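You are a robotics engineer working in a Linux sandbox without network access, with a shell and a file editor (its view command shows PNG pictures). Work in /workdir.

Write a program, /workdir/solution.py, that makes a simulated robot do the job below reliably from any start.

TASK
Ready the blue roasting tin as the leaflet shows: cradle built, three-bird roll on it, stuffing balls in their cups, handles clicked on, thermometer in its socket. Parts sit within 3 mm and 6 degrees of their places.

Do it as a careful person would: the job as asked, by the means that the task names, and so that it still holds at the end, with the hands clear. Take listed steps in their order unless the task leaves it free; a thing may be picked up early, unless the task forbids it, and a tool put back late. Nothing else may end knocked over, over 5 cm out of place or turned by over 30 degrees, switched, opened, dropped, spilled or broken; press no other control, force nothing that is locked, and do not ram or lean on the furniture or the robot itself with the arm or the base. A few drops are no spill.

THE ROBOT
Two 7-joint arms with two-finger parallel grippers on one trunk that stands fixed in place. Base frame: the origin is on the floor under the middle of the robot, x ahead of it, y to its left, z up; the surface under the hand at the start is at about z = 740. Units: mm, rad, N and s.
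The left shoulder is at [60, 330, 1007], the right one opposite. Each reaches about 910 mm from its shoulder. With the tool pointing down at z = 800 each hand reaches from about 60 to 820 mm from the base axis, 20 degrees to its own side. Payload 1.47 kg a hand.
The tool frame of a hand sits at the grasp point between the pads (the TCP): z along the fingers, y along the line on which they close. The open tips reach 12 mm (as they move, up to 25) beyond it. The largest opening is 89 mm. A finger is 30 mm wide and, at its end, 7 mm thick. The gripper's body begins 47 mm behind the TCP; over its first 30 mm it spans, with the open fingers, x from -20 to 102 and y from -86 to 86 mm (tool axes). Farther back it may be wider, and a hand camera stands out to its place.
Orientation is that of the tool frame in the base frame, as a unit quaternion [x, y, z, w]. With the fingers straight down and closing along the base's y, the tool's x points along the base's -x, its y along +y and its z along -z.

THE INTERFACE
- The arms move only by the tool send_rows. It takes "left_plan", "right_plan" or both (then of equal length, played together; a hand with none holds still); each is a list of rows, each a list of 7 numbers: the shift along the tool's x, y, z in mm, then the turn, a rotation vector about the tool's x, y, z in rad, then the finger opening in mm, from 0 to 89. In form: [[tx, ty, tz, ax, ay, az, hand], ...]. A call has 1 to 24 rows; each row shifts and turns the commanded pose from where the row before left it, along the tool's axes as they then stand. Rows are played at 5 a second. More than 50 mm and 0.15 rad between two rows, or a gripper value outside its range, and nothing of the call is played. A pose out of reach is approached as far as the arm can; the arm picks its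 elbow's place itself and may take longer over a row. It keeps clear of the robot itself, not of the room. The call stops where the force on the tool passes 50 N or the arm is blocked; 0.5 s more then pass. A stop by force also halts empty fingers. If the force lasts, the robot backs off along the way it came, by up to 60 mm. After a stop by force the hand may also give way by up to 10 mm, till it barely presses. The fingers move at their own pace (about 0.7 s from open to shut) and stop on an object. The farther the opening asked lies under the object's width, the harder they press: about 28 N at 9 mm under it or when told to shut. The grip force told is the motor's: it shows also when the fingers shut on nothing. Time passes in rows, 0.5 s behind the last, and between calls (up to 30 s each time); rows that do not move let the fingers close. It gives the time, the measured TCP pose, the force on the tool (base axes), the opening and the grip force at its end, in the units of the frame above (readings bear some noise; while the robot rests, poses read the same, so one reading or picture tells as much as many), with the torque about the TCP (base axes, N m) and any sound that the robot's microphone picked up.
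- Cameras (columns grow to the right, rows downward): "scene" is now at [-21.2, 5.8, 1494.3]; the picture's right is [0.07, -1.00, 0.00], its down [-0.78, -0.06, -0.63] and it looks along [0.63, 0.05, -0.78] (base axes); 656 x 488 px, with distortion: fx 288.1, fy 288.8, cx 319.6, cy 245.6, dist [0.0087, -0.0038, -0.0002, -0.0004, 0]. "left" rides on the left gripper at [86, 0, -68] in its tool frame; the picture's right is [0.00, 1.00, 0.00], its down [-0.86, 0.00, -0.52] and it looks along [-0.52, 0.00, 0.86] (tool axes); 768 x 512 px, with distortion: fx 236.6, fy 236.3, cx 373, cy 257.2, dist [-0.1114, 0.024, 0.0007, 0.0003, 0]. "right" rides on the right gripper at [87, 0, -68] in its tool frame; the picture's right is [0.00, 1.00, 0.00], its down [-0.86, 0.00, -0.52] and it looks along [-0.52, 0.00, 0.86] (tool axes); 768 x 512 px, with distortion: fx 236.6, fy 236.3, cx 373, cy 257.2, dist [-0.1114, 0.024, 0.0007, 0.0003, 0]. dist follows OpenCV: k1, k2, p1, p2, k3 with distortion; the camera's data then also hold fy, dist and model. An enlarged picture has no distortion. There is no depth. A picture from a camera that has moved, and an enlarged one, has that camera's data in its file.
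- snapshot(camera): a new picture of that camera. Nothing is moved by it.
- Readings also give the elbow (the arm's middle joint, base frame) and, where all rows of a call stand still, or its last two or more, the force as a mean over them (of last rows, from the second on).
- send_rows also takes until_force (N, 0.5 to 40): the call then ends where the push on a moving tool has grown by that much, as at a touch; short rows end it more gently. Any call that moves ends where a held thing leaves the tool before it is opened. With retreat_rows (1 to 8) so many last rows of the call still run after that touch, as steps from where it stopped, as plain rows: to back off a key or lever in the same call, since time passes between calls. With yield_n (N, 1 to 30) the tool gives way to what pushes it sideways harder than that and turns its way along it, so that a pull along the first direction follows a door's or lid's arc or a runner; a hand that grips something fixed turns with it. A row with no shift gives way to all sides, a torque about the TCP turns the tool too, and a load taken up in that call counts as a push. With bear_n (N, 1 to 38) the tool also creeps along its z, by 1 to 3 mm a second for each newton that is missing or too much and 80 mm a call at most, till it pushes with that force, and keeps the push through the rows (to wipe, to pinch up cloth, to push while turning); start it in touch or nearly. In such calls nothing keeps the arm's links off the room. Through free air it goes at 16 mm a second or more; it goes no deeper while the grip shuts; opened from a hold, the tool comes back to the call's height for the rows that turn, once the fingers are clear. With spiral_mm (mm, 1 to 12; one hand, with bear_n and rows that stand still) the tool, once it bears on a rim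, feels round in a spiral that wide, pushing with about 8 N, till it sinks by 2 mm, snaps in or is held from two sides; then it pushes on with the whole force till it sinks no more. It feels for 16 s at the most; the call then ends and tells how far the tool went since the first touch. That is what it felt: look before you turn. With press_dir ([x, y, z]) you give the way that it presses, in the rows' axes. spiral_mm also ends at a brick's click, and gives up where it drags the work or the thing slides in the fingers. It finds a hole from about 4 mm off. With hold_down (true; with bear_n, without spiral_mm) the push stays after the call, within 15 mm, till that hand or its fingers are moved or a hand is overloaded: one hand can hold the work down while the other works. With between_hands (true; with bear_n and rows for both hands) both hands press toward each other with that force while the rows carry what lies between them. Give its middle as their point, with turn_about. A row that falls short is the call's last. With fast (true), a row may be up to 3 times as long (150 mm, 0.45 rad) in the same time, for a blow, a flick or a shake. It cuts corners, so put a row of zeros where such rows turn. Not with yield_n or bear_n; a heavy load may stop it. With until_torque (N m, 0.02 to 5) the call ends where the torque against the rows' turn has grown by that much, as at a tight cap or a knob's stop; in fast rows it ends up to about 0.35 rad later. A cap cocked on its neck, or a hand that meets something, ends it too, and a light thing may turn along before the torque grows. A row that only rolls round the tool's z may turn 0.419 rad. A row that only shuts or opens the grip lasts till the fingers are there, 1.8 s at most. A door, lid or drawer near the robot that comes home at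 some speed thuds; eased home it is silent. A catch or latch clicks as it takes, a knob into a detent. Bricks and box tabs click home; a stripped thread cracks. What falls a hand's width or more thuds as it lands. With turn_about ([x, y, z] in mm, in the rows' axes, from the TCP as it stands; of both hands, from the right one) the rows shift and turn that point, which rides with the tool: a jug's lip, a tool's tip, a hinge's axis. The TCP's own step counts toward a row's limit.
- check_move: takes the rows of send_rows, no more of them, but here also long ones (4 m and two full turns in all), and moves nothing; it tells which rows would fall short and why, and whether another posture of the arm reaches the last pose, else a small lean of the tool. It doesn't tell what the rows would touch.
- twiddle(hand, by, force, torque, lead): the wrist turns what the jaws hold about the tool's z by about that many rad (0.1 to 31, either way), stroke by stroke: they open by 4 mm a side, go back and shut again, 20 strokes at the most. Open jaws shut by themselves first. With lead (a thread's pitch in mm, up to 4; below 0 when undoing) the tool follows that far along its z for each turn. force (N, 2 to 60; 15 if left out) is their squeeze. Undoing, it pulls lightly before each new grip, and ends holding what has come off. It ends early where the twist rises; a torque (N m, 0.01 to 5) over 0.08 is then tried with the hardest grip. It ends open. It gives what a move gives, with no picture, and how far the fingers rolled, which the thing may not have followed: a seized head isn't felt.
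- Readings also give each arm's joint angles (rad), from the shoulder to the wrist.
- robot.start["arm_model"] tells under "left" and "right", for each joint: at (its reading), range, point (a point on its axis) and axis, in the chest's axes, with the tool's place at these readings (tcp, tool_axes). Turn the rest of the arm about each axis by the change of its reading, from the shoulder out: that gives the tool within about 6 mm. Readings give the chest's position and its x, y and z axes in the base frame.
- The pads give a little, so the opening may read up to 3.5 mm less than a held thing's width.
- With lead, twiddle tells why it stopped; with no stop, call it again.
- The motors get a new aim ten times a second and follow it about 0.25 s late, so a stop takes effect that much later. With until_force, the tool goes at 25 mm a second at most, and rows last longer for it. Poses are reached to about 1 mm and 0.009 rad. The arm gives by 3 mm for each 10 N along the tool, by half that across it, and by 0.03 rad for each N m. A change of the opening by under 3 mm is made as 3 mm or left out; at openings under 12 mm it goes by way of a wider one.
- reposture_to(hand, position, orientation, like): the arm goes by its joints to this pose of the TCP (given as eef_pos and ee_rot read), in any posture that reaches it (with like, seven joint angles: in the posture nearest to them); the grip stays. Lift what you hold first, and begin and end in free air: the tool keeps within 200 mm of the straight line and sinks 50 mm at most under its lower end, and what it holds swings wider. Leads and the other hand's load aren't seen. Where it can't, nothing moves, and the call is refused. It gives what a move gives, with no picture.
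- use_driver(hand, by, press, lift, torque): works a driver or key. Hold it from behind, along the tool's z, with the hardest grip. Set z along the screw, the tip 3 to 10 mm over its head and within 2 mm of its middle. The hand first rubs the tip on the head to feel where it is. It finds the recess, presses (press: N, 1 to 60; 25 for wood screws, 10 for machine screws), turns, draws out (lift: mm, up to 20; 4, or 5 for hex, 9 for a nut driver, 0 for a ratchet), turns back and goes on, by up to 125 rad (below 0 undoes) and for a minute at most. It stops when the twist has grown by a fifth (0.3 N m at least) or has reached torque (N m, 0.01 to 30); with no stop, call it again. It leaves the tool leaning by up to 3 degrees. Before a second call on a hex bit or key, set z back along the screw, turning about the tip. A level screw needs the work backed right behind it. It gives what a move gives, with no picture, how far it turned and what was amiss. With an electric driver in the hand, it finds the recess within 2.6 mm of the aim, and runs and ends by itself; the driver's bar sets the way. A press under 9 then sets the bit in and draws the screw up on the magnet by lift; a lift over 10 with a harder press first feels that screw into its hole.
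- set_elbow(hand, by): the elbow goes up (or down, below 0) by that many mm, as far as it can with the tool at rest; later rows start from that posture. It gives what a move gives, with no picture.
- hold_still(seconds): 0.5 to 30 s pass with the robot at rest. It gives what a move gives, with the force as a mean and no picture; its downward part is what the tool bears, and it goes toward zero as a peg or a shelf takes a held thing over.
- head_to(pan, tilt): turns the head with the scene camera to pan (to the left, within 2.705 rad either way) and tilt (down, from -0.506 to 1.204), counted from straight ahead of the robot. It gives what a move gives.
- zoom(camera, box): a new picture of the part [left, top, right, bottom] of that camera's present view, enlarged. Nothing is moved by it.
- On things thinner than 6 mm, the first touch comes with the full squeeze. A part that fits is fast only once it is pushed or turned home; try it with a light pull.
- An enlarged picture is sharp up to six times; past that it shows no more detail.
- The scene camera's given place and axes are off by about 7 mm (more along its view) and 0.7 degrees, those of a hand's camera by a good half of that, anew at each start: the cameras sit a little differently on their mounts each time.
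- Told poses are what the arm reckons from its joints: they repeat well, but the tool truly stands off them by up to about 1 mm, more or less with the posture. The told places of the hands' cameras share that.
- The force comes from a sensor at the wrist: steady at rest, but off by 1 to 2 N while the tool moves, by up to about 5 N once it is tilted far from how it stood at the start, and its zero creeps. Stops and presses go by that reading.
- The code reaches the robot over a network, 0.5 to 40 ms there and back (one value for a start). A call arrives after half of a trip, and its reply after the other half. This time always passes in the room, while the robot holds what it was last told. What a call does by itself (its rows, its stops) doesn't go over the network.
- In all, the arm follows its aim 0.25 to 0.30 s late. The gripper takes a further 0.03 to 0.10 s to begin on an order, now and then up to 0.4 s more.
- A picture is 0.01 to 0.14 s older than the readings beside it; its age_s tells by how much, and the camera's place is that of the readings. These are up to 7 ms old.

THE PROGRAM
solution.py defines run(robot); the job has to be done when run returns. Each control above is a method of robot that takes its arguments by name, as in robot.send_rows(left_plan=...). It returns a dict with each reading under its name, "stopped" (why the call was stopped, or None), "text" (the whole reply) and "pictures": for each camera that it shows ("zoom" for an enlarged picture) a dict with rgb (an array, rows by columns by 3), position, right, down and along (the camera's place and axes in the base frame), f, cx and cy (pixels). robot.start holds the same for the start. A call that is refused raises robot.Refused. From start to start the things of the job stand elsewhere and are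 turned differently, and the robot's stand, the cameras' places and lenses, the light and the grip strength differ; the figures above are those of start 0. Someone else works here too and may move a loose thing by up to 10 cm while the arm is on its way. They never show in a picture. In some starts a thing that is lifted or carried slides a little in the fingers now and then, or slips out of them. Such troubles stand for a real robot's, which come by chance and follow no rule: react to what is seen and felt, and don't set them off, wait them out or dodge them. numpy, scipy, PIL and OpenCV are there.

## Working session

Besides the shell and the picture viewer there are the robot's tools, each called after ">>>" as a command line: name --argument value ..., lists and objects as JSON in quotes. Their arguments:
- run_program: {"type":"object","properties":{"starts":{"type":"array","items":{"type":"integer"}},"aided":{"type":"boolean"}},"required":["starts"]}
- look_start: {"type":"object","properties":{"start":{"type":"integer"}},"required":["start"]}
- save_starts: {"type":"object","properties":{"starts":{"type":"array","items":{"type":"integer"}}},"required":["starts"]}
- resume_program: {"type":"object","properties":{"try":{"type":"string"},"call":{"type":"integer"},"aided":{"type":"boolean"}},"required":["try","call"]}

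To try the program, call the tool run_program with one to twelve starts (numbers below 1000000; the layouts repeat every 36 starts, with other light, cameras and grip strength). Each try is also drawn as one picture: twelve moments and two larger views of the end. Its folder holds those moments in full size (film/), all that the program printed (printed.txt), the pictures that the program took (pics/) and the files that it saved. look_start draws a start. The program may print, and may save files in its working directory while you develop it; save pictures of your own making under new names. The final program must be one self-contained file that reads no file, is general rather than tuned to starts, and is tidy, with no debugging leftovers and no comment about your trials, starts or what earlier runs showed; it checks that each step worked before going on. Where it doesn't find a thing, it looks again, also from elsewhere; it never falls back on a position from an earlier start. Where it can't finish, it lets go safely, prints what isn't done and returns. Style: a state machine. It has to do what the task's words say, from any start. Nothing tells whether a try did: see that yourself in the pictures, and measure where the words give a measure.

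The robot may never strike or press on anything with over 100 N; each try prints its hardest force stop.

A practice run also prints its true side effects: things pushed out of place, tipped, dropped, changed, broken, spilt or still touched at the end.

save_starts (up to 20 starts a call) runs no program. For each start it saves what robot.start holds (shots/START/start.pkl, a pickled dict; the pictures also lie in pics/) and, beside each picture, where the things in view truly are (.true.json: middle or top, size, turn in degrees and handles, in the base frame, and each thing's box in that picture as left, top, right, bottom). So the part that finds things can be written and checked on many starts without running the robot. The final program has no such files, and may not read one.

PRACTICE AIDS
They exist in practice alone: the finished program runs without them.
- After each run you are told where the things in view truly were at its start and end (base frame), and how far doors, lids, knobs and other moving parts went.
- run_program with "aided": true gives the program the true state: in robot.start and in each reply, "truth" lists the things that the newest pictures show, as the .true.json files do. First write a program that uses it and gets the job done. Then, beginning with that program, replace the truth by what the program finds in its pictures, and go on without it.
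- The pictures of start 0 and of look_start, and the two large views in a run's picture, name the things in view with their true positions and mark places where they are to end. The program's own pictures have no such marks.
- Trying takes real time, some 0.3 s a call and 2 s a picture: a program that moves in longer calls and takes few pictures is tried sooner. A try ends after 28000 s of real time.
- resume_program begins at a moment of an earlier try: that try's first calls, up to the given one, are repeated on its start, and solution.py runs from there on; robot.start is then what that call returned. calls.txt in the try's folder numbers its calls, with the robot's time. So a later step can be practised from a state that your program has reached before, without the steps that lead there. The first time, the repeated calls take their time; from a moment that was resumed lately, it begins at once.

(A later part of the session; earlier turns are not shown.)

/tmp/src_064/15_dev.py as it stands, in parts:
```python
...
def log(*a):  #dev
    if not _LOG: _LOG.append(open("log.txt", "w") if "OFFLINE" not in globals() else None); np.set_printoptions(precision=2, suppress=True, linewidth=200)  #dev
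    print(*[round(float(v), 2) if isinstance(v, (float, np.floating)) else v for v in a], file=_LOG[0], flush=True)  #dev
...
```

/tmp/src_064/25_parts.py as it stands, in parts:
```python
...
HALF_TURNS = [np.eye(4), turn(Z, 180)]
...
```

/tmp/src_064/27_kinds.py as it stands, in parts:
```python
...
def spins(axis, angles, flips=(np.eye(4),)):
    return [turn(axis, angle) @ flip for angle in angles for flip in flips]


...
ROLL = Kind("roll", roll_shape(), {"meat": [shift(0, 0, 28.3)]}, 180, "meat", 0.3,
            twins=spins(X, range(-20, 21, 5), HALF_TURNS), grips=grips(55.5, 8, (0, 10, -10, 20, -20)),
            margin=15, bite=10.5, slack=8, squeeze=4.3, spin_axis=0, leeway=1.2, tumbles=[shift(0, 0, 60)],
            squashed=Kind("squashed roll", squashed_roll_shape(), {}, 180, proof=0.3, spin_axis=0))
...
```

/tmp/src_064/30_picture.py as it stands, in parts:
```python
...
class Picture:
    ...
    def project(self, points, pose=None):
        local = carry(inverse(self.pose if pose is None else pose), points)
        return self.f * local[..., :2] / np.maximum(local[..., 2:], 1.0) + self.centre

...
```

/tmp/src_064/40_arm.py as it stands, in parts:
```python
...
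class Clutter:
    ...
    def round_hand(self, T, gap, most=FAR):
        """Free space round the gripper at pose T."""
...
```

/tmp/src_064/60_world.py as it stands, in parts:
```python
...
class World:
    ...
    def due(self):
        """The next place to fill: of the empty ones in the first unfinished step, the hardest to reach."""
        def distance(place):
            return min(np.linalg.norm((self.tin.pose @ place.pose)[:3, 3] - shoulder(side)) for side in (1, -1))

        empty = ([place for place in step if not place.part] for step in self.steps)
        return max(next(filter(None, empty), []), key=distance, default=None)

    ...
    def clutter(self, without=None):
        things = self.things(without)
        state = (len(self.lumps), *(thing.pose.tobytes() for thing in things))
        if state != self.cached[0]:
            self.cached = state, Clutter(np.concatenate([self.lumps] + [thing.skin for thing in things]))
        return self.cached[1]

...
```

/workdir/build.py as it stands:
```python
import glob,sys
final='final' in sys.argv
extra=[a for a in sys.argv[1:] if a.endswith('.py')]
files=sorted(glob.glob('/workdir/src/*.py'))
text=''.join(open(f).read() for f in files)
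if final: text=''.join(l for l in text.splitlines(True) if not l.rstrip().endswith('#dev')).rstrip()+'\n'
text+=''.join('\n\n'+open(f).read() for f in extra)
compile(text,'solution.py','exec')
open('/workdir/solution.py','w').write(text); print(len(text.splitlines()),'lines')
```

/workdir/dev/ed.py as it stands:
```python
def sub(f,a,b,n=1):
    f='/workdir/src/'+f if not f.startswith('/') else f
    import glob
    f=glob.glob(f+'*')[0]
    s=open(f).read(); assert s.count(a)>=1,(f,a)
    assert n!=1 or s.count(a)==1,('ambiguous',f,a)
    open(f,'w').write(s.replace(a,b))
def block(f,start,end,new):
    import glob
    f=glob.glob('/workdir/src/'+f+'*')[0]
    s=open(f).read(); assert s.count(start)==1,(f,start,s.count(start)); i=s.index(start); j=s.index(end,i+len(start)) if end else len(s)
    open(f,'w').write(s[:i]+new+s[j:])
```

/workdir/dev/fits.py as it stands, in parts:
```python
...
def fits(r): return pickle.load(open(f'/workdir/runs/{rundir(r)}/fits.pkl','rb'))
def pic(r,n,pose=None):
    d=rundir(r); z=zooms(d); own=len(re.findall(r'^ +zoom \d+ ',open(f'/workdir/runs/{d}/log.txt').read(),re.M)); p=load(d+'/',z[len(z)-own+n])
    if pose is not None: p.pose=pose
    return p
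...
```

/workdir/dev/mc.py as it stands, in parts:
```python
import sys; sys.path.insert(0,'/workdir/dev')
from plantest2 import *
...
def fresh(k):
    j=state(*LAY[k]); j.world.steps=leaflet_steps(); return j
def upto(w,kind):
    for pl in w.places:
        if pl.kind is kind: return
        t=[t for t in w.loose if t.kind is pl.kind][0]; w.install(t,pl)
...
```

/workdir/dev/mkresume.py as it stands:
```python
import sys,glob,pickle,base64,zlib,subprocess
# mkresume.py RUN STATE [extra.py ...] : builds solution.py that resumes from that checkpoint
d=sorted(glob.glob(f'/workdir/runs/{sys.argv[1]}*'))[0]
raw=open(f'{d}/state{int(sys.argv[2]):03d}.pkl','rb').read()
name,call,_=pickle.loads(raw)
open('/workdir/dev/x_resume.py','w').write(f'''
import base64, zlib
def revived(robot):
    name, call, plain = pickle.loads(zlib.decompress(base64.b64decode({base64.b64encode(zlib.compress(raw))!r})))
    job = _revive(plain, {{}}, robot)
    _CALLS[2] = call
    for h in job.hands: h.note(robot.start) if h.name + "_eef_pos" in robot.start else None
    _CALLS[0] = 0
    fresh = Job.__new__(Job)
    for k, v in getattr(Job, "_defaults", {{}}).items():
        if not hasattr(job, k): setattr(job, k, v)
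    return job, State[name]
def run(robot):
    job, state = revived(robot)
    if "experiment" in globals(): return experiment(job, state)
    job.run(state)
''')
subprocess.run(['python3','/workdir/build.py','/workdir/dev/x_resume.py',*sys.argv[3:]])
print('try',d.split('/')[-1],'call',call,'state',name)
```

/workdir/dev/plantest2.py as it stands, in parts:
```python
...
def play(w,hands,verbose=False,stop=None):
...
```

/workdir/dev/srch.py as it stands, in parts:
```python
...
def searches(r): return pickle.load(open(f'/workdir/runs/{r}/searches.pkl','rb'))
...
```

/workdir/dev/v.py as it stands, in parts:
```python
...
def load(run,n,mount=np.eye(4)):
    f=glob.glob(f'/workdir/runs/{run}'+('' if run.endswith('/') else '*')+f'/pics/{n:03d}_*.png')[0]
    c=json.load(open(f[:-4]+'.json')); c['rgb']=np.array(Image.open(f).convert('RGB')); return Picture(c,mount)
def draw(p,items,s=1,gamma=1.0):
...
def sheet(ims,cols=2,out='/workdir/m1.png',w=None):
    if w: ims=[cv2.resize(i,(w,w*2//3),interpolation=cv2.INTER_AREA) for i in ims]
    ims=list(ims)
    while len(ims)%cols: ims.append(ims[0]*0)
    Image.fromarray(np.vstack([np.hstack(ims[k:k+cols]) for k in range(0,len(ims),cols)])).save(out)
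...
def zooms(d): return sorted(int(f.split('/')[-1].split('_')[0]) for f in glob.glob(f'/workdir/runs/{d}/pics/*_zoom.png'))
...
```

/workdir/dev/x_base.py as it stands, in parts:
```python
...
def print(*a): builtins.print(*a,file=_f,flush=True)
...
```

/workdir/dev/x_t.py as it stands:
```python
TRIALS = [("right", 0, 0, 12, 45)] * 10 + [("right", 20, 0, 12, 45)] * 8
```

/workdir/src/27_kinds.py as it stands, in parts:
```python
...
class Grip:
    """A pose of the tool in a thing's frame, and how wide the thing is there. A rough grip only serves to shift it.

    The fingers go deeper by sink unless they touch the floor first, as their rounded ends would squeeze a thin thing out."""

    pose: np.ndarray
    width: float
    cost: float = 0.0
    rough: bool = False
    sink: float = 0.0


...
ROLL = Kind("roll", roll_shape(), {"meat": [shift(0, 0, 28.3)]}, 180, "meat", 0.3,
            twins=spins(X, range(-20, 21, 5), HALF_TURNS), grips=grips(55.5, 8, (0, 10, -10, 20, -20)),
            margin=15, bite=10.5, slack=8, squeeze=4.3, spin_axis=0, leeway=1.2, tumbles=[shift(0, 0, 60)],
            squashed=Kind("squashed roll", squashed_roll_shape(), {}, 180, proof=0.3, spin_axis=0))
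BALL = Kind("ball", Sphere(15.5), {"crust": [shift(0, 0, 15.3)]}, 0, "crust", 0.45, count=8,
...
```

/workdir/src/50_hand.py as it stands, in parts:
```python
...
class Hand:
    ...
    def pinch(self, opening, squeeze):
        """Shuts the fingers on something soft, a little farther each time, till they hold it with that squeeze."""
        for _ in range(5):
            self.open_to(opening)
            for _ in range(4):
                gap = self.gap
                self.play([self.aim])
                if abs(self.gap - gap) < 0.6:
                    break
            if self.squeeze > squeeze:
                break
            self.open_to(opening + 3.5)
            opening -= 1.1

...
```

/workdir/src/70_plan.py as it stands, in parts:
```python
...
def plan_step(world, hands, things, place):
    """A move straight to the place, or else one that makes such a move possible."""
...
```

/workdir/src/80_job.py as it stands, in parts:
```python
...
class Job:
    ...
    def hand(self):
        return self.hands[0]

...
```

>>> resume_program --try "064_start49" --call 256

```text
start 49: the program ran to its end; ended at 507 s after 82 calls; force stops 0; side effects: roast roll broken; picture: runs/070_start49/film.png
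truly, at the start (base frame, mm): blue roasting tin middle [565.0, 60.0, 758.0], turned -90.0 degrees; cradle frame middle [458.0, 300.0, 791.0], turned -83.0 degrees; cradle frame middle [463.0, 253.0, 791.0], turned -83.0 degrees; cradle rod middle [616.0, 357.0, 759.0], turned -86.0 degrees; cradle rod middle [648.0, 360.0, 759.0], turned -86.0 degrees; cradle rod middle [680.0, 362.0, 759.0], turned -86.0 degrees; cradle rod middle [712.0, 365.0, 759.0], turned -86.0 degrees; cradle rod middle [744.0, 367.0, 759.0], turned -86.0 degrees; three-bird roll middle [629.0, -240.0, 772.0], turned -90.0 degrees; stuffing ball middle [337.0, 23.0, 755.0], turned -23.0 degrees; stuffing ball middle [331.0, -167.0, 755.0], turned -143.0 degrees; stuffing ball middle [764.0, -179.0, 755.0], turned -116.0 degrees; stuffing ball middle [321.0, -324.0, 755.0], turned -126.0 degrees; stuffing ball middle [513.0, -319.0, 759.0], turned -97.0 degrees; stuffing ball middle [405.0, -7.0, 755.0], turned 62.0 degrees; stuffing ball middle [719.0, -269.0, 755.0], turned -25.0 degrees
truly, at the end (base frame, mm): blue roasting tin middle [565.0, 60.0, 758.0], turned -90.0 degrees; cradle frame middle [565.0, -35.0, 787.0], turned -90.0 degrees; cradle frame middle [566.0, 155.0, 787.0], turned -90.0 degrees; cradle rod middle [565.0, 62.0, 770.0], turned -90.0 degrees; cradle rod middle [586.0, 60.0, 780.0], turned -90.0 degrees; cradle rod middle [544.0, 59.0, 780.0], turned -90.0 degrees; cradle rod middle [607.0, 60.0, 786.0], turned -90.0 degrees; cradle rod middle [523.0, 60.0, 786.0], turned -90.0 degrees; three-bird roll middle [629.0, -240.0, 772.0], turned -90.0 degrees; stuffing ball middle [337.0, 23.0, 755.0], turned -23.0 degrees; stuffing ball middle [331.0, -167.0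, 755.0], turned -143.0 degrees; stuffing ball middle [764.0, -179.0, 755.0], turned -116.0 degrees; stuffing ball middle [321.0, -324.0, 755.0], turned -126.0 degrees; stuffing ball middle [513.0, -319.0, 759.0], turned -97.0 degrees; stuffing ball middle [405.0, -7.0, 755.0], turned 62.0 degrees; stuffing ball middle [719.0, -269.0, 755.0], turned -25.0 degrees
gap 46.0: 47.2/5.2 47.2/5.4 47.2/5.4 47.2/6.0 | 47.2/5.8 47.2/6.0 47.2/5.9 47.2/5.4 | 277
gap 45.0: 46.9/6.4 46.9/6.5 46.9/6.6 46.9/6.3 | 47.6/5.8 47.6/5.0 47.6/5.0 47.6/4.8 | 287
gap 44.0: 45.8/7.5 45.8/6.7 45.8/6.7 45.8/7.3 | 47.2/5.5 47.2/5.1 47.2/5.7 47.2/5.2 | 297
gap 43.0: 44.8/8.7 44.8/8.1 44.8/8.3 44.8/7.8 | 47.6/4.5 47.6/4.1 47.6/3.9 47.6/4.5 | 307
gap 42.0: 44.1/9.1 44.1/9.2 44.1/9.8 44.1/9.0 | 47.2/3.9 47.2/3.9 47.2/3.9 47.2/4.4 | 317
gap 41.0: 43.8/9.3 43.8/9.2 43.8/8.7 43.8/8.9 | 46.5/3.6 49.3/9.0! 46.9/3.1 46.9/3.2 | 327
gap 40.0: 42.3/9.0 42.3/9.3 42.3/9.2 42.3/8.9 | 46.9/4.9 47.2/2.8! 47.2/3.1! 48.3/7.4! | 337
```

```bash
cd /workdir && echo 'TRIALS = [("left", 20, 0, 12, 46.2)] * 10 + [("left", 20, 0, 12, 45)] * 8' > dev/x_t.py
python3 dev/mkresume.py 064_start71 32 dev/e_depth.py dev/x_t.py
```

```text
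2582 lines
try 064_start71 call 261 state CHOOSE
```

>>> resume_program --try "064_start71" --call 261

```text
start 71: the program ran to its end; ended at 854 s after 310 calls; force stops 0; side effects: none; picture: runs/071_start71/film.png
truly, at the start (base frame, mm): blue roasting tin middle [543.0, 227.0, 758.0], turned -175.0 degrees; cradle frame middle [524.0, 448.0, 791.0], turned -89.0 degrees; cradle frame middle [525.0, 400.0, 791.0], turned -89.0 degrees; cradle rod middle [662.0, 523.0, 759.0], turned -99.0 degrees; cradle rod middle [693.0, 518.0, 759.0], turned -99.0 degrees; cradle rod middle [725.0, 514.0, 759.0], turned -99.0 degrees; cradle rod middle [757.0, 509.0, 759.0], turned -99.0 degrees; cradle rod middle [788.0, 504.0, 759.0], turned -99.0 degrees; three-bird roll middle [694.0, -85.0, 772.0], turned -86.0 degrees; stuffing ball middle [558.0, -70.0, 759.0], turned -156.0 degrees; stuffing ball middle [368.0, 32.0, 755.0], turned -89.0 degrees; stuffing ball middle [882.0, -36.0, 755.0], turned -38.0 degrees; stuffing ball middle [540.0, -140.0, 759.0], turned -171.0 degrees; stuffing ball middle [764.0, 225.0, 755.0], turned -93.0 degrees; stuffing ball middle [401.0, -186.0, 755.0], turned -66.0 degrees; stuffing ball middle [859.0, -95.0, 755.0], turned -29.0 degrees
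truly, at the end (base frame, mm): blue roasting tin middle [543.0, 227.0, 758.0], turned -175.0 degrees; cradle frame middle [449.0, 218.0, 787.0], turned -175.0 degrees; cradle frame middle [638.0, 237.0, 787.0], turned -175.0 degrees; cradle rod middle [542.0, 227.0, 770.0], turned -174.0 degrees; cradle rod middle [545.0, 206.0, 780.0], turned -175.0 degrees; cradle rod middle [541.0, 248.0, 780.0], turned -175.0 degrees; cradle rod middle [547.0, 186.0, 786.0], turned -174.0 degrees; cradle rod middle [539.0, 269.0, 786.0], turned -174.0 degrees; three-bird roll middle [699.0, -85.0, 772.0], turned -79.0 degrees; stuffing ball middle [558.0, -70.0, 759.0], turned -156.0 degrees; stuffing ball middle [368.0, 32.0, 755.0], turned -89.0 degrees; stuffing ball middle [882.0, -36.0, 755.0], turned -38.0 degrees; stuffing ball middle [540.0, -140.0, 759.0], turned -171.0 degrees; stuffing ball middle [764.0, 225.0, 755.0], turned -93.0 degrees; stuffing ball middle [401.0, -186.0, 755.0], turned -66.0 degrees; stuffing ball middle [859.0, -95.0, 755.0], turned -29.0 degrees
l tilt 20 pitch 0 depth 12 gap 46.2: 48.4/7.6 48.0/6.3 F [-0.6  0.1  1.9] reach 10.7 up 47.2/5.0 reach 9.3 47.2/4.7 47.2/5.3 reach 10.3
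l tilt 20 pitch 0 depth 12 gap 46.2: 47.6/7.0 47.6/6.0 F [0.1 0.1 0.6] reach 10.2 up 47.2/5.2 reach 9.1 47.2/5.7 47.2/5.3 reach 9.8
l tilt 20 pitch 0 depth 12 gap 46.2: 47.6/6.0 48.0/6.2 F [-0.1  0.2 -0.3] reach 12.1 up 47.6/4.7 reach 11.1 47.6/4.4 47.6/5.1 reach 11.2
l tilt 20 pitch 0 depth 12 gap 46.2: 47.6/5.7 47.2/5.0 F [1.5 1.3 0. ] reach 11.6 up 47.2/5.1 reach 9.6 47.2/4.9 47.2/5.2 reach 9.5
l tilt 20 pitch 0 depth 12 gap 46.2: 47.6/6.2 48.0/6.0 F [-0.6  0.   1.3] reach 10.6 up 47.2/5.0 reach 10.1 47.2/5.1 47.2/4.4 reach 10.1
l tilt 20 pitch 0 depth 12 gap 46.2: 48.0/6.5 48.0/6.3 F [-0.5  0.4  1.1] reach 11.8 up 47.2/5.1 reach 10.6 47.2/4.5 47.2/4.3 reach 9.6
l tilt 20 pitch 0 depth 12 gap 46.2: 48.4/7.7 48.0/6.1 F [-0.5  0.3  1.6] reach 11.8 up 47.2/4.4 reach 10.4 47.2/4.6 47.2/4.8 reach 12.0
l tilt 20 pitch 0 depth 12 gap 46.2: 47.2/6.7 47.6/5.8 F [-0.4  0.9  1.9] reach 14.2 up 47.2/5.1! 47.2/4.8 reach 13.8 47.2/5.0 47.2/4.9 reach 13.1
l tilt 20 pitch 0 depth 12 gap 46.2: 47.6/5.6 47.6/5.9 F [-0.8  0.5  1.6] reach 12.6 up 47.2/4.5 reach 11.2 47.2/4.6 47.2/4.1 reach 11.2
l tilt 20 pitch 0 depth 12 gap 46.2: 48.0/5.3 47.6/6.0 F [-0.4  0.4  1. ] reach 11.5 up 47.2/4.8 reach 9.4 47.2/4.7 47.2/4.7 reach 9.5
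l tilt 20 pitch 0 depth 12 gap 45.0: 46.4/7.6 46.8/7.4 F [ 0.3 -2.2  1.6] reach 12.7 up 46.0/6.0 reach 12.1 46.0/5.6 46.0/6.1 reach 12.1
l tilt 20 pitch 0 depth 12 gap 45.0: 46.4/7.6 46.4/7.7 F [-0.7  0.3  1.5] reach 12.4 up 46.0/6.6 reach 12.7 46.0/6.5 46.0/6.6 reach 12.7
l tilt 20 pitch 0 depth 12 gap 45.0: 46.4/7.1 46.4/7.9 F [-0.5  0.1  2.1] reach 12.5 up 46.4/6.1 reach 11.3 46.4/6.2 46.4/6.1 reach 11.2
l tilt 20 pitch 0 depth 12 gap 45.0: 46.8/7.5 46.8/7.6 F [-0.3  0.2  2. ] reach 12.8 up 46.4/6.2 reach 11.9 46.4/5.9 46.4/6.2 reach 12.0
l tilt 20 pitch 0 depth 12 gap 45.0: 46.8/7.2 46.8/7.4 F [-0.2  0.6  2. ] reach 9.2 up 46.4/6.4 reach 8.7 46.4/5.7 46.4/5.5 reach 8.7
l tilt 20 pitch 0 depth 12 gap 45.0: 46.8/7.9 46.8/7.4 F [-0.3  0.5  1.9] reach 12.2 up 46.4/6.8 reach 10.0 46.0/5.8 46.4/6.0 reach 10.1
l tilt 20 pitch 0 depth 12 gap 45.0: 46.4/7.7 46.4/7.2 F [-0.6  0.4  1.7] reach 12.2 up 46.0/6.6 reach 11.9 46.0/6.3 46.0/6.1 reach 12.3
l tilt 20 pitch 0 depth 12 gap 45.0: 46.4/7.9 46.4/7.6 F [-0.6  0.2  1.9] reach 12.8 up 45.2/7.8! 45.2/7.5 reach 11.6 45.2/7.7 45.2/8.1 reach 11.7
```

```bash
cd /workdir && cat > /tmp/p.py <<'EOF'
import sys; sys.path.insert(0,'/workdir/dev')
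from ed import *
sub('27','''            twins=spins(X, range(-20, 21, 5), HALF_TURNS), grips=grips(55.5, 8, (0, 10, -10, 20, -20)),
            margin=15, bite=10.5, slack=8,''','''            twins=spins(X, range(-20, 21, 5), HALF_TURNS),
            grips=grips(55.5, 13, (0, 10, -10)) + grips(55.5, 10, (0, 10, -10, 20, -20), cost=1.5),
            margin=15, bite=10.5, slack=6,''')
sub('50','''        """Shuts the fingers on something soft, a little farther each time, till they hold it with that squeeze."""''',
'''        """Shuts the fingers on something soft, a little farther each time, till they hold it steadily with that squeeze."""''')
sub('50','''                gap = self.gap
                self.play([self.aim])
                if abs(self.gap - gap) < 0.6:
                    break
''','''                gap, force = self.gap, self.squeeze
                if self.play([self.aim]) and abs(self.gap - gap) < 0.6 and abs(self.squeeze - force) < 1.6:
                    break
''')
EOF
python3 /tmp/p.py; cat dev/mc.py; cat dev/plantest2.py; grep -n "def level_span" -A10 src/*.py; grep -h "^LOST" runs/0{40,42,53,60,64}_*/printed.txt | awk '{print $2}' | sort | uniq -c; grep -h "^slid" runs/0{40,42,53,60,64}_*/printed.txt | awk '{print $2}' | sort | uniq -c
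```

```text
import sys; sys.path.insert(0,'/workdir/dev')
from plantest2 import *
LAY=pickle.load(open('/workdir/dev/layouts.pkl','rb'))
def fresh(k):
    j=state(*LAY[k]); j.world.steps=leaflet_steps(); return j
def upto(w,kind):
    for pl in w.places:
        if pl.kind is kind: return
        t=[t for t in w.loose if t.kind is pl.kind][0]; w.install(t,pl)
REG={'handle':((110,680),(-420,-25)),'ball':((100,660),(-950,-300)),'thermometer':((450,625),(-720,-280))}
def sample(kind,seed):
    rng=np.random.default_rng(seed); k=int(rng.integers(36)); j=fresh(k); w=j.world
    t=[t for t in w.loose if t.kind is kind][0]; cl=w.clutter(t); flatpts=cKDTree(cl.points[cl.points[:,2]<TABLE+40][:,:2])
    lay=[T for some in kind.rests.values() for T in some][-1]
    while True:
        p=w.room.pose[:2,3]+[rng.uniform(*r) for r in REG[kind.name]]
        t.pose=flat(*p,TABLE,rng.uniform(0,360))@lay
        if w.floor((*p,0))==TABLE and flatpts.query(t.skin[:,:2])[0].min()>12 and not any((carry(inverse(l.pose),t.skin)[:,0]>0).any() and (np.abs(carry(inverse(l.pose),t.skin)[:,1])<215).any() for l in w.leaflets): break
    upto(w,kind)
    return k,j,t
STANDS=[(x,y) for x in (180,230,280) for y in (515,565,615,665) if (x,y)!=(280,665)]
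def restand(seed):
    rng=np.random.default_rng(seed); k=int(rng.integers(36)); j=fresh(k); w=j.world
    new=np.array(STANDS[rng.integers(len(STANDS))]); d=np.r_[new-w.room.pose[:2,3],0]; old=w.room.pose[:2,3].round()
    for t in w.things(): t.pose=shift(*d)@t.pose
    w.lumps=w.lumps+d
    flip=rng.random()<0.3
    if flip: w.tin.pose=w.tin.pose@turn(Z,180)
    return k,j,f'{old}->{new} tin {w.tin.pose[:2,3].round()} {yaw_of(w.tin.pose):.0f}'
if __name__=='__main__':
  if sys.argv[1]=='all':
    for k in map(int,sys.argv[2:]):
        j=fresh(k); T0=time.time(); print(k,' '.join(play(j.world,list(j.world.hands))),round(time.time()-T0),flush=True)
  elif sys.argv[1]=='stand':
    for seed in range(int(sys.argv[2]),int(sys.argv[3])):
        k,j,tag=restand(seed); T0=time.time(); print(seed,'L',k,tag,' '.join(play(j.world,list(j.world.hands))),round(time.time()-T0),flush=True)
  else:
    kind=[k for k in PARTS if k.name==sys.argv[1]][0]
    for seed in range(int(sys.argv[2]),int(sys.argv[3])):
        k,j,t=sample(kind,seed); w=j.world; T0=time.time(); where='(%4.0f %4.0f %4.0f) d%.0f'%(*(t.pose[:2,3]-w.room.pose[:2,3]),yaw_of(t.pose),min(np.linalg.norm(t.pose[:3,3]-shoulder(s)) for s in (1,-1)))
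        print(seed,'L',k,where,' '.join(play(w,list(w.hands),stop=PARTS[PARTS.index(kind)+1] if kind is not THERMOMETER else None)),round(time.time()-T0),flush=True)
import sys; sys.path.insert(0,'/workdir/dev')
from tinset import *
v.log=lambda *a:None
def ang(T):
    y,l=tool_angles(T); return '(%4.0f %4.0f %3.0f y%4.0f l%2.0f)'%(*T[:3,3],y,np.linalg.norm(l))
def job_of(k):
    for r in sorted(glob.glob(f'/workdir/runs/0[2-9][0-9]_start{k}'),reverse=True):
        r=r.split('/')[-1]
        for n in range(4):
            try: j=state(r,n)
            except Exception as e: break
            if j.world.tin and not j.world.placed and not j.world.held and not any(j.world.missing(kd) for kd in PARTS[:5]):
                j.world.steps=leaflet_steps(); return j
def play(w,hands,verbose=False,stop=None):
    for h in hands: h.aim=h.pose=h.gate.copy()
    out=[]
    for it in range(30):
        pl=w.due()
        if not pl or pl.kind is stop: break
        kind=pl.kind; t0=time.time(); things=[t for t in w.loose if t.kind is kind]
        if not things: out.append('no '+kind.name); break
        m=plan_step(w,hands,things,pl)
        if not m: out.append(kind.name+':NONE'); t=things[0]; out.append(str(t.pose[:3,3].round())+str((w.tin.pose@pl.pose)[:3,3].round())); w.loose.remove(t); pl.part=t; t.pose=w.tin.pose@pl.pose; continue
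        t1=time.time(); h=m.hand; s=h.name[0]
        if h is not hands[0]:
            if plan_path(hands[0],hands[0].gate,w.clutter()) is None: s+='!park'
            hands[0].aim=hands[0].gate.copy(); hands.reverse()
        if not m.grip:
            h.opening=h.gap=m.opening; s+='!to'*(plan_path(h,backed(m.pick),w.clutter()) is None); h.aim=backed(m.put); d=(m.put-m.pick)[:3,3]; L=np.linalg.norm(d); d=d/L
            loc=carry(inverse(m.thing.pose),carry(m.pick,(0,0,24))); dl=m.thing.pose[:3,:3].T@d
            c=carry(m.thing.pose,(np.clip(loc[0],-66,66),-9*np.sign(dl[1]),0) if abs(dl[1])>.7 else (-66*np.sign(dl[0]),0,0)); t=m.thing
            for i in range(10): t=pushed(t,c+i*d*(L-2.5)/10,d*(L-2.5)/10)
            m.thing.pose=t.pose; out.append(s+'>drag(%.0f,%.0f,%.0f)'%(loc[0],*(L*dl[:2]))); continue
        h.opening=h.gap=m.grip.width+kind.margin
        if plan_path(h,backed(m.pick),w.clutter()) is None: s+='!to'+ang(h.aim)+ang(backed(m.pick))
        w.loose.remove(m.thing); held=inverse(m.pick)@m.thing.pose; h.opening=h.gap=m.grip.width
        h.aim=raised(m.pick,50)
        if plan_path(h,raised(m.put,50),w.clutter(),carry(held,kind.shape.skin[::2])) is None: s+='!carry'+ang(h.aim)+ang(raised(m.put,50))
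        h.aim=backed(m.put); m.thing.pose=m.put@held
        if m.place: m.place.part=m.thing; m.thing.pose=w.tin.pose@m.place.pose
        else: w.loose.append(m.thing); s+='>rest%d'%kind.grips.index(m.grip)
        if verbose: print(kind.name,s,ang(m.pick),ang(m.put),kind.grips.index(m.grip),'%.1f %.1f'%(t1-t0,time.time()-t1))
        out.append(s)
    return out
if __name__=='__main__':
  for k in [int(a) for a in sys.argv[1:] if a!='v']:
    j=job_of(k); T0=time.time()
    if not j: print(k,'none'); continue
    print(k,pv(j.world.tin.pose)[:28],' '.join(play(j.world,list(j.world.hands),'v' in sys.argv)),round(time.time()-T0),flush=True)
src/35_find.py:119:def level_span(T, slide, spin, rise=0.0, tilt=0.0):
src/35_find.py-120-    """A span for locate: slide and spin on the floor, rise and tilt off it."""
src/35_find.py-121-    span = np.repeat([slide, tilt], 3).astype(float)
src/35_find.py-122-    upward = np.abs(T[2, :3]).argmax()
src/35_find.py-123-    span[upward], span[3 + upward] = rise, spin
src/35_find.py-124-    return span
src/35_find.py-125-
src/35_find.py-126-
src/35_find.py-127-def overlap(a, b):
src/35_find.py-128-    """Whether two things would take up the same room."""
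src/35_find.py-129-    if np.linalg.norm(a.pose[:3, 3] - b.pose[:3, 3]) > 300:
      1 ball
      2 frame
      2 handle
      6 rod
      8 roll
      9 frame
      8 handle
     50 rod
     27 roll
      6 thermometer
```

```bash
cd /workdir && python3 build.py >/dev/null && cat > dev/rollplan.py <<'EOF'
import sys; sys.path.insert(0,'/workdir/dev')
from mc import *
for k in range(int(sys.argv[1]),36,2):
    j=fresh(k); w=j.world; upto(w,ROLL); t=[t for t in w.loose if t.kind is ROLL]
    m=plan_step(w,list(w.hands),t,w.due()); cl=w.clutter(t[0])
    def tl(T): return 'roll %3.0f pitch %3.0f'%(np.degrees(np.arcsin(T[2,1])),np.degrees(np.arcsin(T[2,0])))
    print(k,m.hand.name[0],'direct' if m.place else 'RELAY ',ROLL.grips.index(m.grip),'pick',tl(m.pick),'%.1f'%cl.round_hand(m.pick,m.opening),'put',tl(m.put),'%.1f %.1f'%(cl.round_hand(m.put,55.5+ROLL.slack),cl.round_hand(m.put,46.5)),flush=True)
EOF
(python3 dev/rollplan.py 0 > /tmp/a0 & python3 dev/rollplan.py 1 > /tmp/a1; wait); sort -n /tmp/a0 /tmp/a1
```

```text
0 r direct 0 pick roll   0 pitch   0 18.7 put roll  10 pitch   0 3.2 1.9
1 l direct 0 pick roll -15 pitch  -0 21.1 put roll   0 pitch   0 3.7 6.3
2 r direct 0 pick roll   0 pitch   0 30.0 put roll   0 pitch   0 3.7 6.3
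3 l direct 0 pick roll -15 pitch  -0 24.1 put roll   0 pitch   0 3.7 6.3
4 r direct 0 pick roll -10 pitch   0 17.9 put roll   0 pitch   0 3.7 6.3
5 r direct 0 pick roll   0 pitch   0 20.0 put roll   0 pitch   0 3.7 6.3
6 r direct 0 pick roll   0 pitch   0 21.9 put roll  10 pitch   0 3.2 1.9
7 l direct 0 pick roll -15 pitch  -0 23.4 put roll   0 pitch   0 3.7 6.3
8 r direct 0 pick roll   0 pitch   0 21.4 put roll   0 pitch   0 3.7 6.3
9 r direct 0 pick roll   0 pitch   0 18.5 put roll   0 pitch   0 3.7 6.3
10 r direct 0 pick roll   0 pitch   0 5.5 put roll   0 pitch   0 3.7 6.3
11 r direct 1 pick roll   5 pitch  10 13.1 put roll  10 pitch  10 2.5 0.0
12 r direct 0 pick roll   0 pitch   0 19.0 put roll   0 pitch   0 3.7 6.3
13 r direct 0 pick roll   0 pitch   0 20.4 put roll   0 pitch   0 3.7 6.3
14 r direct 0 pick roll   0 pitch   0 12.7 put roll   0 pitch   0 3.7 6.3
15 r direct 0 pick roll   0 pitch   0 19.0 put roll   0 pitch   0 3.7 6.3
16 l direct 0 pick roll -20 pitch   1 18.0 put roll   0 pitch   0 3.7 6.3
17 l direct 0 pick roll -15 pitch  -0 7.6 put roll   0 pitch   0 3.7 6.3
18 l direct 0 pick roll  -5 pitch  -0 21.7 put roll   0 pitch   0 3.7 6.3
19 l direct 6 pick roll -20 pitch  19 14.4 put roll  10 pitch  20 3.2 1.4
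20 r direct 0 pick roll   0 pitch   0 13.3 put roll   0 pitch   0 3.7 6.3
21 l direct 0 pick roll -15 pitch  -0 6.0 put roll   0 pitch   0 3.7 6.3
22 r direct 0 pick roll -10 pitch   0 17.1 put roll   0 pitch   0 3.7 6.3
23 r direct 0 pick roll   0 pitch   0 19.1 put roll   0 pitch   0 3.7 6.3
24 l direct 0 pick roll -20 pitch  -0 23.2 put roll   0 pitch   0 3.7 6.3
25 r direct 0 pick roll   0 pitch   0 16.5 put roll  10 pitch   0 3.2 1.9
26 l direct 0 pick roll -20 pitch  -0 17.6 put roll   0 pitch   0 3.7 6.3
27 l direct 0 pick roll -10 pitch  -0 25.3 put roll   0 pitch   0 3.7 6.3
28 r direct 0 pick roll   0 pitch   0 19.8 put roll   0 pitch   0 3.7 6.3
29 r direct 0 pick roll   0 pitch   0 20.9 put roll   0 pitch   0 3.7 6.3
30 r direct 0 pick roll   0 pitch   0 20.8 put roll  10 pitch   0 3.2 1.9
31 l direct 0 pick roll -15 pitch  -0 24.1 put roll   0 pitch   0 3.7 6.3
32 r direct 0 pick roll   0 pitch   0 19.2 put roll   0 pitch   0 3.7 6.3
33 r direct 0 pick roll   0 pitch   0 19.0 put roll   0 pitch   0 3.7 6.3
34 r direct 0 pick roll  -0 pitch  -1 20.7 put roll   0 pitch   0 3.7 6.3
35 l direct 0 pick roll -15 pitch  -0 24.1 put roll   0 pitch   0 3.7 6.3
```

```bash
cd /workdir && cat > /tmp/p.py <<'EOF'
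import sys; sys.path.insert(0,'/workdir/dev')
from ed import *
sub('27','''            grips=grips(55.5, 13, (0, 10, -10)) + grips(55.5, 10, (0, 10, -10, 20, -20), cost=1.5),
            margin=15, bite=10.5, slack=6,''','''            grips=grips(46.5, 14.5, (0, 10, -10)) + grips(46.5, 11.5, (0, 10, -10, 20, -20), cost=1.5),
            margin=24, bite=1.5, slack=15,''')
sub('27','''and how wide the thing is there. A rough''','''and how wide it leaves the thing. A rough''')
EOF
python3 /tmp/p.py; python3 build.py >/dev/null; sed -i 's/55.5+ROLL.slack/46.5+ROLL.slack/' dev/rollplan.py; (python3 dev/rollplan.py 0 > /tmp/a0 & python3 dev/rollplan.py 1 > /tmp/a1; wait); sort -n /tmp/a0 /tmp/a1 | grep -v "put roll   0 pitch   0 3.7"; grep -h "fit handle" runs/0{40,42,53,60,64}_*/log.txt >/dev/null; python3 - <<'EOF'
import glob,re
import numpy as np
P=[]
for f in sorted(sum((glob.glob(f'/workdir/runs/{a}_*/log.txt') for a in '040 042 053 060 064'.split()),[])):
    st=None
    for l in open(f):
        if l.startswith('== '): st=l[3:].strip(); first=True
        if st=='AIM' and 'fit handle' in l and first: P.append((float(l.split()[-1]),f.split('/')[3])); first=False
print(len(P),sorted(P)[:22])
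EOF
```

```text
0 r direct 0 pick roll   0 pitch   0 18.6 put roll   5 pitch   0 2.5 3.9
1 l direct 0 pick roll -15 pitch  -0 21.0 put roll   0 pitch   0 3.6 6.2
2 r direct 0 pick roll   0 pitch   0 30.0 put roll   0 pitch   0 3.6 6.2
3 l direct 0 pick roll -15 pitch  -0 24.0 put roll   0 pitch   0 3.6 6.2
4 r direct 0 pick roll -15 pitch   0 16.0 put roll   0 pitch   0 3.6 6.2
5 r direct 0 pick roll   0 pitch   0 20.0 put roll   0 pitch   0 3.6 6.2
6 r direct 0 pick roll   0 pitch   0 21.9 put roll   5 pitch   0 2.5 3.9
7 l direct 0 pick roll -15 pitch  -0 23.3 put roll   0 pitch   0 3.6 6.2
8 r direct 0 pick roll   0 pitch   0 21.4 put roll   0 pitch   0 3.6 6.2
9 r direct 0 pick roll   0 pitch   0 18.4 put roll   0 pitch   0 3.6 6.2
10 r direct 0 pick roll   0 pitch   0 5.5 put roll   0 pitch   0 3.6 6.2
11 r direct 3 pick roll   0 pitch   0 14.8 put roll  15 pitch   0 3.0 2.6
12 r direct 0 pick roll   0 pitch   0 18.9 put roll   0 pitch   0 3.6 6.2
13 r direct 0 pick roll   0 pitch   0 20.3 put roll   0 pitch   0 3.6 6.2
14 r direct 0 pick roll   0 pitch   0 12.7 put roll   0 pitch   0 3.6 6.2
15 r direct 0 pick roll   0 pitch   0 18.9 put roll   0 pitch   0 3.6 6.2
16 l direct 0 pick roll -20 pitch   1 17.8 put roll   0 pitch   0 3.6 6.2
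17 l direct 0 pick roll -15 pitch  -0 7.6 put roll   0 pitch   0 3.6 6.2
18 l direct 0 pick roll  -5 pitch  -0 21.7 put roll   0 pitch   0 3.6 6.2
19 l direct 6 pick roll -20 pitch  19 14.2 put roll   0 pitch  20 2.9 5.3
20 r direct 0 pick roll   0 pitch   0 13.3 put roll   0 pitch   0 3.6 6.2
21 l direct 0 pick roll -15 pitch  -0 6.0 put roll   0 pitch   0 3.6 6.2
22 r direct 0 pick roll -15 pitch   0 16.0 put roll   0 pitch   0 3.6 6.2
23 r direct 0 pick roll   0 pitch   0 19.1 put roll   0 pitch   0 3.6 6.2
24 l direct 0 pick roll -20 pitch  -0 23.1 put roll   0 pitch   0 3.6 6.2
25 r direct 0 pick roll   0 pitch   0 16.4 put roll   5 pitch   0 2.5 3.9
26 l direct 0 pick roll -20 pitch  -0 17.5 put roll   0 pitch   0 3.6 6.2
27 l direct 0 pick roll -10 pitch  -0 25.3 put roll   0 pitch   0 3.6 6.2
28 r direct 0 pick roll   0 pitch   0 19.7 put roll   0 pitch   0 3.6 6.2
29 r direct 0 pick roll   0 pitch   0 20.8 put roll   0 pitch   0 3.6 6.2
30 r direct 0 pick roll   0 pitch   0 20.8 put roll   5 pitch   0 2.5 3.9
31 l direct 0 pick roll -15 pitch  -0 24.0 put roll   0 pitch   0 3.6 6.2
32 r direct 0 pick roll   0 pitch   0 19.2 put roll   0 pitch   0 3.6 6.2
33 r direct 0 pick roll   0 pitch   0 19.0 put roll   0 pitch   0 3.6 6.2
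34 r direct 0 pick roll  -0 pitch  -1 20.6 put roll   0 pitch   0 3.6 6.2
35 l direct 0 pick roll -15 pitch  -0 24.0 put roll   0 pitch   0 3.6 6.2
151 [(0.42, '064_start49'), (0.44, '064_start49'), (0.48, '064_start49'), (0.52, '064_start49'), (0.6, '064_start49'), (0.62, '064_start49'), (0.74, '040_start1'), (0.75, '040_start2'), (0.75, '053_start26'), (0.75, '064_start36'), (0.79, '040_start0'), (0.79, '053_start26'), (0.8, '042_start10'), (0.81, '053_start26'), (0.81, '060_start34'), (0.81, '064_start40'), (0.82, '040_start1'), (0.82, '040_start1'), (0.82, '040_start12'), (0.82, '040_start2'), (0.83, '040_start12'), (0.83, '040_start2')]
```

```bash
cd /workdir && grep -n "strays handle \[" -B12 runs/064_start49/log.txt | grep searching | cut -c1-100 | head; python3 - <<'EOF'
import glob,re,collections
import numpy as np
P=collections.defaultdict(list)
for f in sorted(sum((glob.glob(f'/workdir/runs/{a}_*/log.txt') for a in '040 042 053 060 064'.split()),[])):
    if '49' in f.split('start')[1]: continue
    st=None
    for l in open(f):
        if l.startswith('== '): st=l[3:].strip(); first=True
        if 'fit handle' in l and first: P[st].append(float(l.split()[-1])); first=False
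        if 'in view handle' in l: P['view'].append(float(l.split()[-1]))
for k,v in P.items(): print(k,len(v),sorted(v)[:8])
EOF
```

```text
1801-searching [338.39 140.46 740.  ] [196, 197, 198]
1886-searching [313.4   68.86 740.  ] [211, 212, 213]
SEARCH 20 [0.32, 0.72, 0.76, 0.77, 0.77, 0.77, 0.77, 0.82]
AIM 141 [0.74, 0.75, 0.75, 0.75, 0.79, 0.79, 0.8, 0.81]
GRASP 101 [0.18, 0.76, 0.76, 0.76, 0.81, 0.82, 0.83, 0.83]
LIFT 100 [0.52, 0.64, 0.65, 0.67, 0.69, 0.69, 0.71, 0.72]
CARRY 104 [0.62, 0.62, 0.63, 0.64, 0.64, 0.64, 0.65, 0.65]
CHECK 78 [0.64, 0.66, 0.68, 0.68, 0.69, 0.69, 0.69, 0.69]
DRAG 40 [0.34, 0.64, 0.74, 0.77, 0.77, 0.78, 0.79, 0.79]
view 20 [0.69, 0.75, 0.75, 0.76, 0.76, 0.77, 0.78, 0.79]
```

```bash
cd /workdir && python3 - <<'EOF'
import sys; sys.path.insert(0,'dev'); sys.argv=['x']
from fits import *
S=pickle.load(open('runs/064_start49/searches.pkl','rb'))
F=fits('064_start49'); ims=[]
for name,nums,poses,T,proof in F:
    if name=='handle' and nums[0] in (196,211) and len(nums)==3 and proof>0.8:
        for n,P in zip(nums,poses):
            p=pic('064_start49',n,P); uv=p.project(T[:3,3]); u,v=np.ravel(uv)[:2].astype(int)
            rgb=cv2.imread(zooms('064_start49')[n]) if False else None
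            im=draw(p,[],1,0.75); c=im[max(v-70,0):v+70,max(u-105,0):u+105]; ims.append(cv2.resize(c,(630,420),interpolation=cv2.INTER_CUBIC))
sheet(ims[:6],3)
print(len(ims))
EOF
```

```text
6
```

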